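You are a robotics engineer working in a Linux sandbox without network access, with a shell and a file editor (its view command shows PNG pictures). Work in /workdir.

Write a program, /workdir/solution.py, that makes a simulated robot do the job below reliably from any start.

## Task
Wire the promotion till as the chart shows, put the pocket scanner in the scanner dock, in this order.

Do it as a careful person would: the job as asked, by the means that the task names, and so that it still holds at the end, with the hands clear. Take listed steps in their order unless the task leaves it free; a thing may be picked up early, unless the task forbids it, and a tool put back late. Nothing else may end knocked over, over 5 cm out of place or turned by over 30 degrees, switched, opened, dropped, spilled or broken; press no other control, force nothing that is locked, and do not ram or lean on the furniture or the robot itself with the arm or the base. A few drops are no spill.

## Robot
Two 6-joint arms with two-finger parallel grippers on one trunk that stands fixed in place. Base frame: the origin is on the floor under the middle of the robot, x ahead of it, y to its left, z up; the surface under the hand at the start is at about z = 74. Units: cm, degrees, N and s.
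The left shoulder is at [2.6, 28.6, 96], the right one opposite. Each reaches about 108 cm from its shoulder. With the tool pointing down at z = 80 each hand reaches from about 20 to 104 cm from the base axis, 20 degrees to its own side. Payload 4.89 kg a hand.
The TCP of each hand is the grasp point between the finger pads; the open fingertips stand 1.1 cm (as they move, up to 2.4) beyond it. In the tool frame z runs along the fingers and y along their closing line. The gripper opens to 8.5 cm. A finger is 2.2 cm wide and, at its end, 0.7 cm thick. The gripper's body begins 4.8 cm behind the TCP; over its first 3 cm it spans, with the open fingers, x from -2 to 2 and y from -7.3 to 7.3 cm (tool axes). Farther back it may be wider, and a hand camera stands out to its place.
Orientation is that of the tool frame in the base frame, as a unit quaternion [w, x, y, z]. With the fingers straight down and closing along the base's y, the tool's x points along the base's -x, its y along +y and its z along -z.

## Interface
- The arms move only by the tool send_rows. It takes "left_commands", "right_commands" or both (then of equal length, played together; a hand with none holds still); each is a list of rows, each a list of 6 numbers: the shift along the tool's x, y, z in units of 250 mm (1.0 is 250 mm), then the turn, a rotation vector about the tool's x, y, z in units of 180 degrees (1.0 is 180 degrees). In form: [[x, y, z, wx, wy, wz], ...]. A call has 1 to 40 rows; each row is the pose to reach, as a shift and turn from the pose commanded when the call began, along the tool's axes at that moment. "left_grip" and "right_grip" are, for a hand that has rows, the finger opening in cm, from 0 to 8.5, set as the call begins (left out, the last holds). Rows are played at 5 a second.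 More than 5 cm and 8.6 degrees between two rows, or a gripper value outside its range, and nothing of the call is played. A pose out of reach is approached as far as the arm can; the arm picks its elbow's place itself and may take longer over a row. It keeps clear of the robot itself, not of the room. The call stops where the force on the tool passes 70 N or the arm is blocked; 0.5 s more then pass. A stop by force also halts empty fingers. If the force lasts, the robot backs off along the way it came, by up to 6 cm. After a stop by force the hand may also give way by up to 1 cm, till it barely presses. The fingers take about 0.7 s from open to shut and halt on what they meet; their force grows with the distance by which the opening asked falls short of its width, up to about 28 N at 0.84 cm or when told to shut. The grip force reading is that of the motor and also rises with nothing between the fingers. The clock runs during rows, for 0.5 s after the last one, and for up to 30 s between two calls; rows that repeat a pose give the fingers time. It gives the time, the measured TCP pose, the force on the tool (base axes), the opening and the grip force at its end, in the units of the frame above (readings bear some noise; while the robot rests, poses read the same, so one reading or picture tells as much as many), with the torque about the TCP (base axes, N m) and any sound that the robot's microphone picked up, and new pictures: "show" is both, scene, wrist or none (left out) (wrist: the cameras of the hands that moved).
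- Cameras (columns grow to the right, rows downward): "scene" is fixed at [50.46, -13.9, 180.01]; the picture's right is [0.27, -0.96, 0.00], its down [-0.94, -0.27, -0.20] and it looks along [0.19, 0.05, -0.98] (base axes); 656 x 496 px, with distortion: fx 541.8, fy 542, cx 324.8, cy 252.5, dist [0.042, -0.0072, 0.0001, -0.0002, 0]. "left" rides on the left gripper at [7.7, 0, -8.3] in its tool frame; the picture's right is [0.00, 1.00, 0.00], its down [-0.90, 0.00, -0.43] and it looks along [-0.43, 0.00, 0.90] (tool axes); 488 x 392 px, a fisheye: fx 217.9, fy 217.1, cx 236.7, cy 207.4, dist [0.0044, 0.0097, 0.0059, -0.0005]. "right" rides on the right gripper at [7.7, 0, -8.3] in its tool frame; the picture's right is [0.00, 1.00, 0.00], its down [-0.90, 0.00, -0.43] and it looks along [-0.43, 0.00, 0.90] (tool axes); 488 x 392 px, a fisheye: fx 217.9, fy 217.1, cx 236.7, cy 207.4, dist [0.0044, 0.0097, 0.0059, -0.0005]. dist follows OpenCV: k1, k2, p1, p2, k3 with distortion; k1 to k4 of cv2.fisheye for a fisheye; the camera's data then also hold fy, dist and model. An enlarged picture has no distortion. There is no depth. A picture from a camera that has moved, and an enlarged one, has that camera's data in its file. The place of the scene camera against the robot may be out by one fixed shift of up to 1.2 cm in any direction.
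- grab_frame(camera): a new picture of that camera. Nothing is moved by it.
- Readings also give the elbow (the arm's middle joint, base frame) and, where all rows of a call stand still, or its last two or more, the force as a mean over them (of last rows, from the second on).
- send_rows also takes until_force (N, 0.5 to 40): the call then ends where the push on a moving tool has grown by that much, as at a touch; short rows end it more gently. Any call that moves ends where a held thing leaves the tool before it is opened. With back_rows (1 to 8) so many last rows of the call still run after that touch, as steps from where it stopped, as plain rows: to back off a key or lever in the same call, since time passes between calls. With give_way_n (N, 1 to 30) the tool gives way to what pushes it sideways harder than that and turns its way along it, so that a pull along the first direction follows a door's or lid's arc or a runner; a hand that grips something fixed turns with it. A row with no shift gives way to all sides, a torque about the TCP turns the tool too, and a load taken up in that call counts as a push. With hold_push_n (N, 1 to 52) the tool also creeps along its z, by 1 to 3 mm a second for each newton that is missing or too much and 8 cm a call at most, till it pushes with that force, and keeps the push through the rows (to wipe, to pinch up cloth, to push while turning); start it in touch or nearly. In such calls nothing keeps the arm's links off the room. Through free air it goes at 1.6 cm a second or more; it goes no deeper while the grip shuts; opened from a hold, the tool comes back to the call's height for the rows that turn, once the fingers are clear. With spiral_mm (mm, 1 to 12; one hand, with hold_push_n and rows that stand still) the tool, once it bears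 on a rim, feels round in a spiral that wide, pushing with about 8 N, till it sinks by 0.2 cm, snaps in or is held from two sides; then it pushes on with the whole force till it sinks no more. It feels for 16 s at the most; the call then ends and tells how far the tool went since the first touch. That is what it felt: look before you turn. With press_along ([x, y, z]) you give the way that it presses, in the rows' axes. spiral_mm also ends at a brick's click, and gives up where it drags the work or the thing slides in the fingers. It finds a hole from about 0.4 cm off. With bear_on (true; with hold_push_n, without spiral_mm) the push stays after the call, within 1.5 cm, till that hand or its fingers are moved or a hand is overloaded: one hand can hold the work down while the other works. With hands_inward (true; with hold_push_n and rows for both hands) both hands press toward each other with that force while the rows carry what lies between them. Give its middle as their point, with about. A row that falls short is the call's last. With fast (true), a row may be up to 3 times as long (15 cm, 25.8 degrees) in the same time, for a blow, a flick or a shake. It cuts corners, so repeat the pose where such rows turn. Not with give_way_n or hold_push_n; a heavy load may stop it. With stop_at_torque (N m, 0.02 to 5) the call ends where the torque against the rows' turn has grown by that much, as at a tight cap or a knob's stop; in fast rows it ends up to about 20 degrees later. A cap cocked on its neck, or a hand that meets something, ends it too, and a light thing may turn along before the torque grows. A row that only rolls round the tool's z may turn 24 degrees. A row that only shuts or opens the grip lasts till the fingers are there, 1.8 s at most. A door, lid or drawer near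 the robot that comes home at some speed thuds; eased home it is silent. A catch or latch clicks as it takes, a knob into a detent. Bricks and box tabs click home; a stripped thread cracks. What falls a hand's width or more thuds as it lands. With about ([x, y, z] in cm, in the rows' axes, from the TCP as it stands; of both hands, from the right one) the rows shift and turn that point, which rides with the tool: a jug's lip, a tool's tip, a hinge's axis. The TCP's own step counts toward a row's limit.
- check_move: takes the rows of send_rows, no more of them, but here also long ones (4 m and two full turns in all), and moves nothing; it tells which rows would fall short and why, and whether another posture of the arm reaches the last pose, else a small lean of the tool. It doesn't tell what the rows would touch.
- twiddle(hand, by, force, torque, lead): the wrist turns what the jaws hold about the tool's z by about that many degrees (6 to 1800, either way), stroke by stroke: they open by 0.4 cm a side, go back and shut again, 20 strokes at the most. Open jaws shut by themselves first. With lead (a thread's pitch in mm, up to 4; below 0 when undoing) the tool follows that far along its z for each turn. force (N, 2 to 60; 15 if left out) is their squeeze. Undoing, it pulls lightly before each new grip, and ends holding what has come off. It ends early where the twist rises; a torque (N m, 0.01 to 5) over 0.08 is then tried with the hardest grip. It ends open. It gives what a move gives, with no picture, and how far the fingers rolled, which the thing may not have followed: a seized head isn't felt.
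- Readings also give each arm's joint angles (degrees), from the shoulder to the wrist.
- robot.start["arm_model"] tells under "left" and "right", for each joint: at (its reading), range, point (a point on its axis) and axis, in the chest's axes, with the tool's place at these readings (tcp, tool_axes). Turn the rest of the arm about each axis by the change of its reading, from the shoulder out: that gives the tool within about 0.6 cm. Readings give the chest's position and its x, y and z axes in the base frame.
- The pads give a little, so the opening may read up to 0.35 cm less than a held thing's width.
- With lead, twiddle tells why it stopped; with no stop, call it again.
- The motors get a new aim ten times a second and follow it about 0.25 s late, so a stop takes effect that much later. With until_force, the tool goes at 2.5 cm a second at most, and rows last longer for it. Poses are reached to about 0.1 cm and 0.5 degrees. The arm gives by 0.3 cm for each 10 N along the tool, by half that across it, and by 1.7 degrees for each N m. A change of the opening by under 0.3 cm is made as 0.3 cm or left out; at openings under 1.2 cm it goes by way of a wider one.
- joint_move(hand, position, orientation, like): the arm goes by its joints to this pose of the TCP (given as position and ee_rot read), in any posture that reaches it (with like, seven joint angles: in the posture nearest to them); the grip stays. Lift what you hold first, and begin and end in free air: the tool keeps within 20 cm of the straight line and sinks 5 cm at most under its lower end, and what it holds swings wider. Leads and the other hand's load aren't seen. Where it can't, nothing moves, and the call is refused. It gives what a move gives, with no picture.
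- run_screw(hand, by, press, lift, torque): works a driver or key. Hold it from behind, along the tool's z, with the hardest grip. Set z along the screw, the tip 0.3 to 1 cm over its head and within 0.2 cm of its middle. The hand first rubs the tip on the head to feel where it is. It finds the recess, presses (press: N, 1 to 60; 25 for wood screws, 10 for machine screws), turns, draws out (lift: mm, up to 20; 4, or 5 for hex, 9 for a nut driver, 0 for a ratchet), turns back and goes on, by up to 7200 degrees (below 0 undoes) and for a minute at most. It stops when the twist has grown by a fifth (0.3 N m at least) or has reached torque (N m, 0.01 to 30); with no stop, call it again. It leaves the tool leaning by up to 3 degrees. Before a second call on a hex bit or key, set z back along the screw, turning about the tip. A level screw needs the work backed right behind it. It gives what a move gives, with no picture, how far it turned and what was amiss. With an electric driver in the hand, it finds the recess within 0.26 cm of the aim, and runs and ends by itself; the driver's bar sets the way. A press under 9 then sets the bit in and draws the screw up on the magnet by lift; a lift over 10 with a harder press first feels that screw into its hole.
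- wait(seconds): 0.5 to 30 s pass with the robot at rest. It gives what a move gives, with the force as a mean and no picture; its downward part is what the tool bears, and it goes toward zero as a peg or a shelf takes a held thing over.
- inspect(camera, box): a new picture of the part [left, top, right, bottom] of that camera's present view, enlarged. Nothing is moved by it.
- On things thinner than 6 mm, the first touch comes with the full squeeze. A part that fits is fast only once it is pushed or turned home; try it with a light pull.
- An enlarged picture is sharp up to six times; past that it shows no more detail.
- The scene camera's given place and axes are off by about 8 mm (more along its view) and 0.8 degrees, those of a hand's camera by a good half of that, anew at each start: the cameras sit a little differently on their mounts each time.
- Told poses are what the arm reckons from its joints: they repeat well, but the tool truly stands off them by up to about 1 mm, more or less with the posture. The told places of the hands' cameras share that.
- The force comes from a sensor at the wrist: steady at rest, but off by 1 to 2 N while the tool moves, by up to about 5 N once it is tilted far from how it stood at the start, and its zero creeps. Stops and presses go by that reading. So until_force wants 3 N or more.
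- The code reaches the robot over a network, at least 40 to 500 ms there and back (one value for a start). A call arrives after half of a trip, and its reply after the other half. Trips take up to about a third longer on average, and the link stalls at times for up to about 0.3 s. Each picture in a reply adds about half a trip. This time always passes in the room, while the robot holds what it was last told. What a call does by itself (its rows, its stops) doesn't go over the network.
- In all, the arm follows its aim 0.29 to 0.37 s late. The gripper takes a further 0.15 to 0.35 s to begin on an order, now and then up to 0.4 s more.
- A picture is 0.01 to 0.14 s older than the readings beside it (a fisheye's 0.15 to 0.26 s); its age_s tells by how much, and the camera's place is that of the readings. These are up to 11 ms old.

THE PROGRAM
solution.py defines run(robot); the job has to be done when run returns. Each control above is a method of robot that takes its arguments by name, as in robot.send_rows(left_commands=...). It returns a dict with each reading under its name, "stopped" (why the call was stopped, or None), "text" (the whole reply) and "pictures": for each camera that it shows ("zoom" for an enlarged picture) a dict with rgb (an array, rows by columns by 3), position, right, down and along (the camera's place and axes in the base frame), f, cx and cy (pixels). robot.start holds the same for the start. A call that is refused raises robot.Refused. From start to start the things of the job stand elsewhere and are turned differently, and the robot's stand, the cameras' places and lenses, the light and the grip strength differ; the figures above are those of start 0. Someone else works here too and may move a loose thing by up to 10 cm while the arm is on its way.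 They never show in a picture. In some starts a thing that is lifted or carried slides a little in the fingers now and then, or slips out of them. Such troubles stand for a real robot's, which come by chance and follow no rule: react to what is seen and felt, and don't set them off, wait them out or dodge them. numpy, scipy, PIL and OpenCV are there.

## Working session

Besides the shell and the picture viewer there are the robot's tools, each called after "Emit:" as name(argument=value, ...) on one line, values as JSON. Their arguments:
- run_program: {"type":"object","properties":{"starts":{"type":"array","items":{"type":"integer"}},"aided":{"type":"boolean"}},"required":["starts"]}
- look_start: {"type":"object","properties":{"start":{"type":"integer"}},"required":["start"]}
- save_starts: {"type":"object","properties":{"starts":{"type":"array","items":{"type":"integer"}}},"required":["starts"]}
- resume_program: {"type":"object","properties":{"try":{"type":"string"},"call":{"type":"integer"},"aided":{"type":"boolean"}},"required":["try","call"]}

Start 0 reads:
clock: 0.0
left_position: [53.71, 16.03, 109.47]
left_ee_rot: [0.0, 0.001, 1.0, 0.0]
left_ft_force: [0.0, 0.0, 0.0]
left_moment: [0.0, 0.0, 0.0]
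left_finger_gap: 8.53
left_finger_force: 0.1
left_joint angles: [14.3, 5.0, 0.0, 91.8, 96.9, 90.0, 14.2]
left_elbow: [9.41, 40.4, 138.3]
right_position: [65.69, -33.32, 109.52]
right_ee_rot: [0.0, 0.0, 1.0, 0.0]
right_ft_force: [0.0, 0.0, 0.0]
right_moment: [0.0, 0.0, 0.0]
right_finger_gap: 8.53
right_finger_force: 0.1
right_joint angles: [-4.5, 13.3, 0.0, 82.0, 95.3, 90.0, -4.6]
right_elbow: [15.81, -42.1, 137.4]
chest position: [0.0, -0.01, 95.99]
chest axes: [[1.0, -0.0004, 0.0], [0.0004, 1.0, 0.0], [0.0, 0.0, 1.0]]
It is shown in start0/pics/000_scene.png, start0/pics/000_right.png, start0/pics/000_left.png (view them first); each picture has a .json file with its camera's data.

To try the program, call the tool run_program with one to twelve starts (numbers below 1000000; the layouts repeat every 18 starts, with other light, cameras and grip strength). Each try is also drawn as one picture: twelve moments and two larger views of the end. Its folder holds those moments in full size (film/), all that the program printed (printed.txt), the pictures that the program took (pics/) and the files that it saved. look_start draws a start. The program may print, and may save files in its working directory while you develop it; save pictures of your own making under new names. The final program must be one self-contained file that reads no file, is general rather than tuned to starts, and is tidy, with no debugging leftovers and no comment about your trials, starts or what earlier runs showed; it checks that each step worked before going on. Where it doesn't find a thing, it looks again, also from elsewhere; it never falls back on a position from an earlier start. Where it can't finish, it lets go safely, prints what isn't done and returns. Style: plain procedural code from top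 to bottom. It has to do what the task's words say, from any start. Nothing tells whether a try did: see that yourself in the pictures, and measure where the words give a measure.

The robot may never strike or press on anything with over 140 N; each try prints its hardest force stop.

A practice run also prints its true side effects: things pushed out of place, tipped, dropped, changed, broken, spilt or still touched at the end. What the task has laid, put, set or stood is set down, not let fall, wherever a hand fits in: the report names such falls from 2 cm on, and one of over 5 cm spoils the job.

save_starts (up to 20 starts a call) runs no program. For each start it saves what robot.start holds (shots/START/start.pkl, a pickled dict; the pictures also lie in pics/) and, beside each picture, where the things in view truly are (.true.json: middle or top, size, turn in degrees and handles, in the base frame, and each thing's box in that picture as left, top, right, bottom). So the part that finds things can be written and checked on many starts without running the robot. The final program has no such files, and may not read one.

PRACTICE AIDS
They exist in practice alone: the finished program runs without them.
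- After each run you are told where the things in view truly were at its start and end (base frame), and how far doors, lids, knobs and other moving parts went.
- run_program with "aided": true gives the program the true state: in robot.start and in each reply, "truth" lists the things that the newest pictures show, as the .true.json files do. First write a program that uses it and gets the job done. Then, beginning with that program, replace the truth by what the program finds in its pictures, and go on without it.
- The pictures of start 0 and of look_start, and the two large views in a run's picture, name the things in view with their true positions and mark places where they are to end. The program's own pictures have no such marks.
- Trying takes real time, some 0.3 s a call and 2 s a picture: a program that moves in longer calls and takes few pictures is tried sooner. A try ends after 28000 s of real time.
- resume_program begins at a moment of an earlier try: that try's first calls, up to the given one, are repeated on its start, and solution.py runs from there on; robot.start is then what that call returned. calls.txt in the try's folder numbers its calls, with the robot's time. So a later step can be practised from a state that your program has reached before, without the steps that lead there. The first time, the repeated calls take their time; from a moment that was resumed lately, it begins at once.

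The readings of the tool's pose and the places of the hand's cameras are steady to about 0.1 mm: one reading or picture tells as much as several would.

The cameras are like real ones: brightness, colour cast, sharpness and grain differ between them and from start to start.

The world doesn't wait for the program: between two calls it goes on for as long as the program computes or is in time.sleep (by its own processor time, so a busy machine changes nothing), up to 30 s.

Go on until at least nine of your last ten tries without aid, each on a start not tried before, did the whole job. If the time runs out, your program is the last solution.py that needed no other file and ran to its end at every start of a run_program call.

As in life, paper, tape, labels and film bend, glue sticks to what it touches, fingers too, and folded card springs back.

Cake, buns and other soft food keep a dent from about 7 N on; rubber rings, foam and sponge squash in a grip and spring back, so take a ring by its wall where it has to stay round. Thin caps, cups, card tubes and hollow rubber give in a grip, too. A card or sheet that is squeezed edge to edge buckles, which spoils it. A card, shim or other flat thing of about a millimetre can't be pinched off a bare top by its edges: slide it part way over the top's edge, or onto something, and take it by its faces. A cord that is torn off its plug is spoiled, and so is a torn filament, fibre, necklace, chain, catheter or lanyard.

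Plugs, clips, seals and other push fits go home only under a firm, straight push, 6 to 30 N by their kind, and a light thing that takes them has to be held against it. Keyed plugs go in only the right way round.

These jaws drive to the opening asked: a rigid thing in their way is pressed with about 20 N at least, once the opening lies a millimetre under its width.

```bash
cd /workdir; ls -laR . | head -50; cat start0/pics/*.json; nproc; free -g; python3 -V
```

```text
.:
total 16
drwxr-xr-x  4 agent agent 4096 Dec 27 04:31 .
drwxr-xr-x 22 root  root  4096 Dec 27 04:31 ..
drwxr-xr-x  2 agent agent 4096 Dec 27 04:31 pics
drwxr-xr-x  3 agent agent 4096 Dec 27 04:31 start0

./pics:
total 8
drwxr-xr-x 2 agent agent 4096 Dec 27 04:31 .
drwxr-xr-x 4 agent agent 4096 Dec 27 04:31 ..

./start0:
total 12
drwxr-xr-x 3 agent agent 4096 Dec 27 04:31 .
drwxr-xr-x 4 agent agent 4096 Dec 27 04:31 ..
drwxr-xr-x 2 agent agent 4096 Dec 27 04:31 pics

./start0/pics:
total 1052
drwxr-xr-x 2 agent agent   4096 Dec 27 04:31 .
drwxr-xr-x 3 agent agent   4096 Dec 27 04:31 ..
-rw-r--r-- 1 agent agent    267 Jan  1  1970 000_left.json
-rw-r--r-- 1 agent agent 268693 Jan  1  1970 000_left.png
-rw-r--r-- 1 agent agent    268 Jan  1  1970 000_right.json
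-rw-r--r-- 1 agent agent 296817 Jan  1  1970 000_right.png
-rw-r--r-- 1 agent agent    272 Jan  1  1970 000_scene.json
-rw-r--r-- 1 agent agent 483561 Jan  1  1970 000_scene.png
{"position": [46.02, 16.12, 117.79], "right": [0.0024, 1.0, -0.0006], "down": [0.9028, -0.002, 0.43], "along": [0.4299, -0.0015, -0.9028], "f": 217.9, "cx": 236.7, "cy": 207.4, "fy": 217.1, "dist": [0.0044, 0.0097, 0.0059, -0.0005], "model": "fisheye", "age_s": 0.22}{"position": [57.87, -33.42, 117.82], "right": [0.0005, 1.0, -0.0012], "down": [0.9032, 0.0, 0.4292], "along": [0.4292, -0.0013, -0.9032], "f": 217.9, "cx": 236.7, "cy": 207.4, "fy": 217.1, "dist": [0.0044, 0.0097, 0.0059, -0.0005], "model": "fisheye", "age_s": 0.184}{"position": [50.46, -13.9, 180.01], "right": [0.2704, -0.9628, 0.0], "down": [-0.9441, -0.2651, -0.1959], "along": [0.1886, 0.053, -0.9806], "f": 541.8, "cx": 324.8, "cy": 252.5, "fy": 542.0, "dist": [0.042, -0.0072, 0.0001, -0.0002, 0], "model": "radial", "age_s": 0.06}2
               total        used        free      shared  buff/cache   available
Mem:               3           0           3           0           0           3
Swap:              0           0           0
Python 3.13.15
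```

View /workdir/start0/pics/000_scene.png

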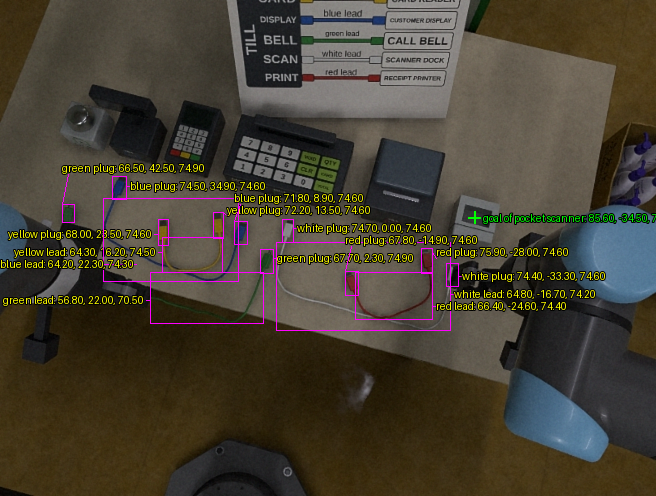

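View /workdir/start0/pics/000_right.png

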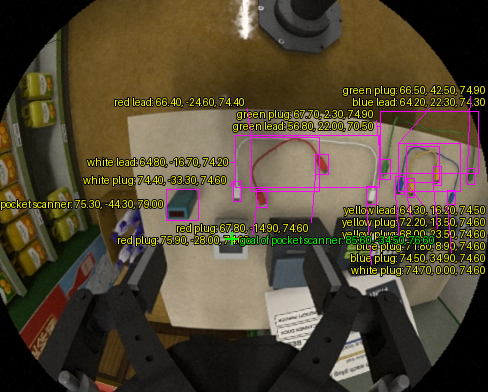

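View /workdir/start0/pics/000_left.png

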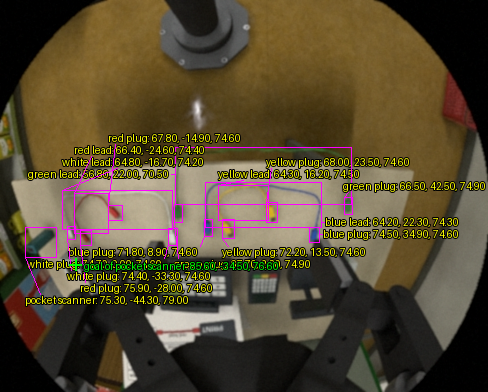

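Emit:
save_starts(starts=[0,1,2,3,4,5,6,7,8,9,10,11,12,13,14,15,16,17])

```text
shots/0: start.pkl, pics/000_scene.true.json, pics/000_right.true.json, pics/000_left.true.json
shots/1: start.pkl, pics/000_scene.true.json, pics/000_right.true.json, pics/000_left.true.json
shots/2: start.pkl, pics/000_scene.true.json, pics/000_right.true.json, pics/000_left.true.json
shots/3: start.pkl, pics/000_scene.true.json, pics/000_right.true.json, pics/000_left.true.json
shots/4: start.pkl, pics/000_scene.true.json, pics/000_right.true.json, pics/000_left.true.json
shots/5: start.pkl, pics/000_scene.true.json, pics/000_right.true.json, pics/000_left.true.json
shots/6: start.pkl, pics/000_scene.true.json, pics/000_right.true.json, pics/000_left.true.json
shots/7: start.pkl, pics/000_scene.true.json, pics/000_right.true.json, pics/000_left.true.json
shots/8: start.pkl, pics/000_scene.true.json, pics/000_right.true.json, pics/000_left.true.json
shots/9: start.pkl, pics/000_scene.true.json, pics/000_right.true.json, pics/000_left.true.json
shots/10: start.pkl, pics/000_scene.true.json, pics/000_right.true.json, pics/000_left.true.json
shots/11: start.pkl, pics/000_scene.true.json, pics/000_right.true.json, pics/000_left.true.json
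shots/12: start.pkl, pics/000_scene.true.json, pics/000_right.true.json, pics/000_left.true.json
shots/13: start.pkl, pics/000_scene.true.json, pics/000_right.true.json, pics/000_left.true.json
shots/14: start.pkl, pics/000_scene.true.json, pics/000_right.true.json, pics/000_left.true.json
shots/15: start.pkl, pics/000_scene.true.json, pics/000_right.true.json, pics/000_left.true.json
shots/16: start.pkl, pics/000_scene.true.json, pics/000_right.true.json, pics/000_left.true.json
shots/17: start.pkl, pics/000_scene.true.json, pics/000_right.true.json, pics/000_left.true.json
```

```bash
cd /workdir; ls -R shots/0; cat shots/0/pics/000_scene.true.json; echo; cat shots/0/pics/000_right.true.json; echo; python3 -c "
import pickle
d=pickle.load(open('shots/0/start.pkl','rb'))
for k,v in d.items():
    if k!='pictures': print(k,':',v)
print(d['pictures']['scene'].keys())
"; pip list 2>/dev/null
```

```text
shots/0:
pics
start.pkl

shots/0/pics:
000_left.json
000_left.png
000_left.true.json
000_right.json
000_right.png
000_right.true.json
000_scene.json
000_scene.png
000_scene.true.json
{"time_s": 0.0, "things": [{"name": "yellow lead", "centre": [64.3, 16.2, 74.5], "corners": [[65.0, 11.9, 74.3], [70.0, 12.6, 74.6], [65.8, 22.7, 74.7], [61.7, 19.8, 74.6]], "top_z": 74.8, "box": [162, 237, 222, 272]}, {"name": "yellow plug", "centre": [72.2, 13.5, 74.6], "size": [1.6, 1.2, 5.1], "yaw": -67.0, "tilt": 90, "foot_top_z": [74.0, 75.2], "box": [213, 212, 223, 238]}, {"name": "yellow plug", "centre": [68.0, 23.5, 74.6], "size": [1.6, 1.2, 5.1], "yaw": -70.0, "tilt": 89, "foot_top_z": [74.0, 75.3], "box": [158, 219, 168, 245]}, {"name": "blue lead", "centre": [64.2, 22.3, 74.3], "corners": [[69.7, 8.9, 74.6], [72.3, 35.0, 74.6], [64.8, 34.4, 74.2], [62.0, 10.6, 74.2]], "top_z": 74.6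, "box": [103, 198, 238, 281]}, {"name": "blue plug", "centre": [71.8, 8.9, 74.6], "size": [1.6, 1.2, 4.7], "yaw": -91.0, "tilt": 90, "foot_top_z": [74.0, 75.2], "box": [234, 221, 247, 244]}, {"name": "blue plug", "centre": [74.5, 34.9, 74.6], "size": [1.6, 1.2, 4.7], "yaw": -93.0, "tilt": 90, "foot_top_z": [74.0, 75.2], "box": [112, 176, 126, 199]}, {"name": "green lead", "centre": [56.8, 22.0, 70.5], "corners": [[55.9, 4.2, 73.7], [65.5, 2.5, 74.9], [64.4, 42.2, 74.9], [55.6, 40.4, 73.7]], "top_z": 74.9, "box": [150, 272, 263, 323]}, {"name": "green plug", "centre": [67.7, 2.3, 74.9], "size": [1.6, 1.2, 4.8], "yaw": -95.0, "tilt": 90, "foot_top_z": [74.0, 75.8], "box": [260, 249, 273, 273]}, {"name": "green plug", "centre": [66.5, 42.5, 74.9], "size": [1.6, 1.2, 4.8], "yaw": -81.0, "tilt": 90, "foot_top_z": [74.0, 75.8], "box": [62, 204, 74, 222]}, {"name": "white lead", "centre": [64.8, -16.7, 74.2], "corners": [[63.8, -32.1, 74.2], [72.2, -33.3, 74.6], [72.5, 0.0, 74.6], [64.3, -1.4, 74.2]], "top_z": 74.6, "box": [276, 242, 450, 330]}, {"name": "white plug", "centre": [74.7, 0.0, 74.6], "size": [1.6, 1.2, 4.7], "yaw": -90.0, "tilt": 90, "foot_top_z": [74.0, 75.2], "box": [282, 219, 293, 242]}, {"name": "white plug", "centre": [74.4, -33.3, 74.6], "size": [1.6, 1.2, 4.7], "yaw": -91.0, "tilt": 90, "foot_top_z": [74.0, 75.2], "box": [446, 263, 458, 286]}, {"name": "red lead", "centre": [66.4, -24.6, 74.4], "corners": [[69.4, -29.9, 74.3], [73.9, -28.9, 74.6], [66.0, -16.2, 74.6], [62.8, -20.0, 74.6]], "top_z": 74.7, "box": [355, 272, 432, 319]}, {"name": "red plug", "centre": [67.8, -14.9, 74.6], "size": [1.6, 1.2, 4.7], "yaw": -55.0, "tilt": 89, "foot_top_z": [74.0, 75.2], "box": [345, 271, 358, 295]}, {"name": "red plug", "centre": [75.9, -28.0, 74.6], "size": [1.6,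 1.2, 4.7], "yaw": -66.0, "tilt": 90, "foot_top_z": [74.0, 75.2], "box": [421, 248, 432, 273]}, {"name": "pocket scanner", "centre": [75.3, -44.3, 79.0], "size": [4.6, 2.8, 10.0], "yaw": 90.0, "tilt": 0, "foot_top_z": [74.0, 84.0]}]}
{"time_s": 0.0, "things": [{"name": "yellow lead", "centre": [64.3, 16.2, 74.5], "corners": [[65.0, 11.9, 74.3], [70.0, 12.6, 74.6], [65.8, 22.7, 74.7], [61.7, 19.8, 74.6]], "top_z": 74.8, "box": [406, 146, 439, 182]}, {"name": "yellow plug", "centre": [72.2, 13.5, 74.6], "size": [1.6, 1.2, 5.1], "yaw": -67.0, "tilt": 90, "foot_top_z": [74.0, 75.2], "box": [407, 178, 414, 197]}, {"name": "yellow plug", "centre": [68.0, 23.5, 74.6], "size": [1.6, 1.2, 5.1], "yaw": -70.0, "tilt": 89, "foot_top_z": [74.0, 75.3], "box": [433, 166, 441, 185]}, {"name": "blue lead", "centre": [64.2, 22.3, 74.3], "corners": [[69.7, 8.9, 74.6], [72.3, 35.0, 74.6], [64.8, 34.4, 74.2], [62.0, 10.6, 74.2]], "top_z": 74.6, "box": [398, 143, 460, 191]}, {"name": "blue plug", "centre": [71.8, 8.9, 74.6], "size": [1.6, 1.2, 4.7], "yaw": -91.0, "tilt": 90, "foot_top_z": [74.0, 75.2], "box": [395, 176, 404, 194]}, {"name": "blue plug", "centre": [74.5, 34.9, 74.6], "size": [1.6, 1.2, 4.7], "yaw": -93.0, "tilt": 90, "foot_top_z": [74.0, 75.2], "box": [447, 190, 455, 204]}, {"name": "green lead", "centre": [56.8, 22.0, 70.5], "corners": [[55.9, 4.2, 73.7], [65.5, 2.5, 74.9], [64.4, 42.2, 74.9], [55.6, 40.4, 73.7]], "top_z": 74.9, "box": [380, 111, 478, 173]}, {"name": "green plug", "centre": [67.7, 2.3, 74.9], "size": [1.6, 1.2, 4.8], "yaw": -95.0, "tilt": 90, "foot_top_z": [74.0, 75.8], "box": [380, 159, 390, 179]}, {"name": "green plug", "centre": [66.5, 42.5, 74.9], "size": [1.6, 1.2, 4.8], "yaw": -81.0, "tilt": 90, "foot_top_z": [74.0, 75.8], "box": [467, 168, 474, 184]},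 {"name": "white lead", "centre": [64.8, -16.7, 74.2], "corners": [[63.8, -32.1, 74.2], [72.2, -33.3, 74.6], [72.5, 0.0, 74.6], [64.3, -1.4, 74.2]], "top_z": 74.6, "box": [235, 135, 379, 187]}, {"name": "white plug", "centre": [74.7, 0.0, 74.6], "size": [1.6, 1.2, 4.7], "yaw": -90.0, "tilt": 90, "foot_top_z": [74.0, 75.2], "box": [366, 186, 376, 204]}, {"name": "white plug", "centre": [74.4, -33.3, 74.6], "size": [1.6, 1.2, 4.7], "yaw": -91.0, "tilt": 90, "foot_top_z": [74.0, 75.2], "box": [233, 181, 241, 201]}, {"name": "red lead", "centre": [66.4, -24.6, 74.4], "corners": [[69.4, -29.9, 74.3], [73.9, -28.9, 74.6], [66.0, -16.2, 74.6], [62.8, -20.0, 74.6]], "top_z": 74.7, "box": [251, 137, 319, 191]}, {"name": "red plug", "centre": [67.8, -14.9, 74.6], "size": [1.6, 1.2, 4.7], "yaw": -55.0, "tilt": 89, "foot_top_z": [74.0, 75.2], "box": [315, 154, 328, 174]}, {"name": "red plug", "centre": [75.9, -28.0, 74.6], "size": [1.6, 1.2, 4.7], "yaw": -66.0, "tilt": 90, "foot_top_z": [74.0, 75.2], "box": [256, 189, 267, 207]}, {"name": "pocket scanner", "centre": [75.3, -44.3, 79.0], "size": [4.6, 2.8, 10.0], "yaw": 90.0, "tilt": 0, "foot_top_z": [74.0, 84.0], "box": [166, 189, 198, 220]}]}
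stopped : None
text : clock: 0.0
left_position: [53.71, 16.03, 109.47]
left_ee_rot: [0.0, 0.001, 1.0, 0.0]
left_ft_force: [0.0, 0.0, 0.0]
left_moment: [0.0, 0.0, 0.0]
left_finger_gap: 8.53
left_finger_force: 0.1
left_joint angles: [14.3, 5.0, 0.0, 91.8, 96.9, 90.0, 14.2]
left_elbow: [9.41, 40.4, 138.3]
right_position: [65.69, -33.32, 109.52]
right_ee_rot: [0.0, 0.0, 1.0, 0.0]
right_ft_force: [0.0, 0.0, 0.0]
right_moment: [0.0, 0.0, 0.0]
right_finger_gap: 8.53
right_finger_force: 0.1
right_joint angles: [-4.5, 13.3, 0.0, 82.0, 95.3, 90.0, -4.6]
right_elbow: [15.81, -42.1, 137.4]
chest position: [0.0, -0.01, 95.99]
chest axes: [[1.0, -0.0004, 0.0], [0.0004, 1.0, 0.0], [0.0, 0.0, 1.0]]
clock : 0.0
left_position : [53.71, 16.03, 109.47]
left_ee_rot : [0.0, 0.001, 1.0, 0.0]
left_ft_force : [0.0, 0.0, 0.0]
left_moment : [0.0, 0.0, 0.0]
left_finger_gap : 8.53
left_finger_force : 0.1
left_joint angles : [14.3, 5.0, 0.0, 91.8, 96.9, 90.0, 14.2]
left_elbow : [9.41, 40.4, 138.3]
right_position : [65.69, -33.32, 109.52]
right_ee_rot : [0.0, 0.0, 1.0, 0.0]
right_ft_force : [0.0, 0.0, 0.0]
right_moment : [0.0, 0.0, 0.0]
right_finger_gap : 8.53
right_finger_force : 0.1
right_joint angles : [-4.5, 13.3, 0.0, 82.0, 95.3, 90.0, -4.6]
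right_elbow : [15.81, -42.1, 137.4]
chest position : [0.0, -0.01, 95.99]
chest axes : [[1.0, -0.0004, 0.0], [0.0004, 1.0, 0.0], [0.0, 0.0, 1.0]]
arm_model : {'left': {'at': [14.26, 4.98, 0.0, 91.83, 96.85, 90.01, 14.21], 'range': [[-170.0, 170.0], [-95.0, 112.0], [0.0, 0.0], [2.0, 164.0], [-66.0, 273.0], [-170.0, 170.0], [-175.0, 175.0]], 'point': [[6.0, 42.0, 0.0], [2.6, 28.63, 0.0], [2.6, 28.63, 0.0], [9.4, 40.41, 42.34], [47.13, 30.83, 37.69], [44.0, 18.52, 37.69], [53.7, 16.05, 27.7]], 'axis': [[0.0, 0.0, -1.0], [0.2463, 0.9692, 0.0], [0.0, 0.0, 0.0], [0.2463, 0.9692, 0.0], [-0.2463, -0.9692, 0.0], [0.9692, -0.2463, 0.0008], [-0.0008, 0.0001, 1.0]], 'slides': [False, False, False, False, False, False, False], 'tcp': [53.71, 16.05, 13.5], 'tool_axes': [[-1.0, 0.0009, -0.0008], [0.0009, 1.0, -0.0001], [0.0008, -0.0001, -1.0]]}, 'right': {'at': [-4.53, 13.3, 0.0, 82.02, 95.33, 90.03, -4.57], 'range': [[-170.0, 170.0], [-95.0, 112.0], [0.0, 0.0], [2.0, 164.0], [-66.0, 273.0], [-170.0, 170.0], [-175.0, 175.0]], 'point': [[6.0, -42.0, 0.0], [7.09, -28.24, 0.0], [7.09, -28.24, 0.0], [15.8, -42.08, 41.36], [54.71, -45.16, 37.72], [55.72, -32.5, 37.72], [65.69, -33.29, 27.72]], 'axis': [[0.0, 0.0, 1.0], [0.079, 0.9969, 0.0], [0.0, 0.0, 0.0], [0.079, 0.9969, 0.0], [-0.079, -0.9969, 0.0], [-0.9969, 0.079, -0.0001], [0.0, -0.0006, -1.0]], 'slides': [False, False, False, False, False, False, False], 'tcp': [65.69, -33.3, 13.52], 'tool_axes': [[-1.0, -0.0006, 0.0], [-0.0006, 1.0, -0.0006], [0.0, -0.0006, -1.0]]}}
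dict_keys(['position', 'right', 'down', 'along', 'f', 'cx', 'cy', 'fy', 'dist', 'model', 'age_s', 'rgb'])
```

```bash
cd /workdir; mkdir -p v; python3 -c "
import cv2,numpy as np
for k in range(3):
    ims=[cv2.imread(f'shots/{i}/pics/000_scene.png') for i in range(6*k,6*k+6)]
    cv2.imwrite(f'v/m{k}.png',np.vstack([np.hstack(ims[:3]),np.hstack(ims[3:])]))
"
```

```text
(no output)
```

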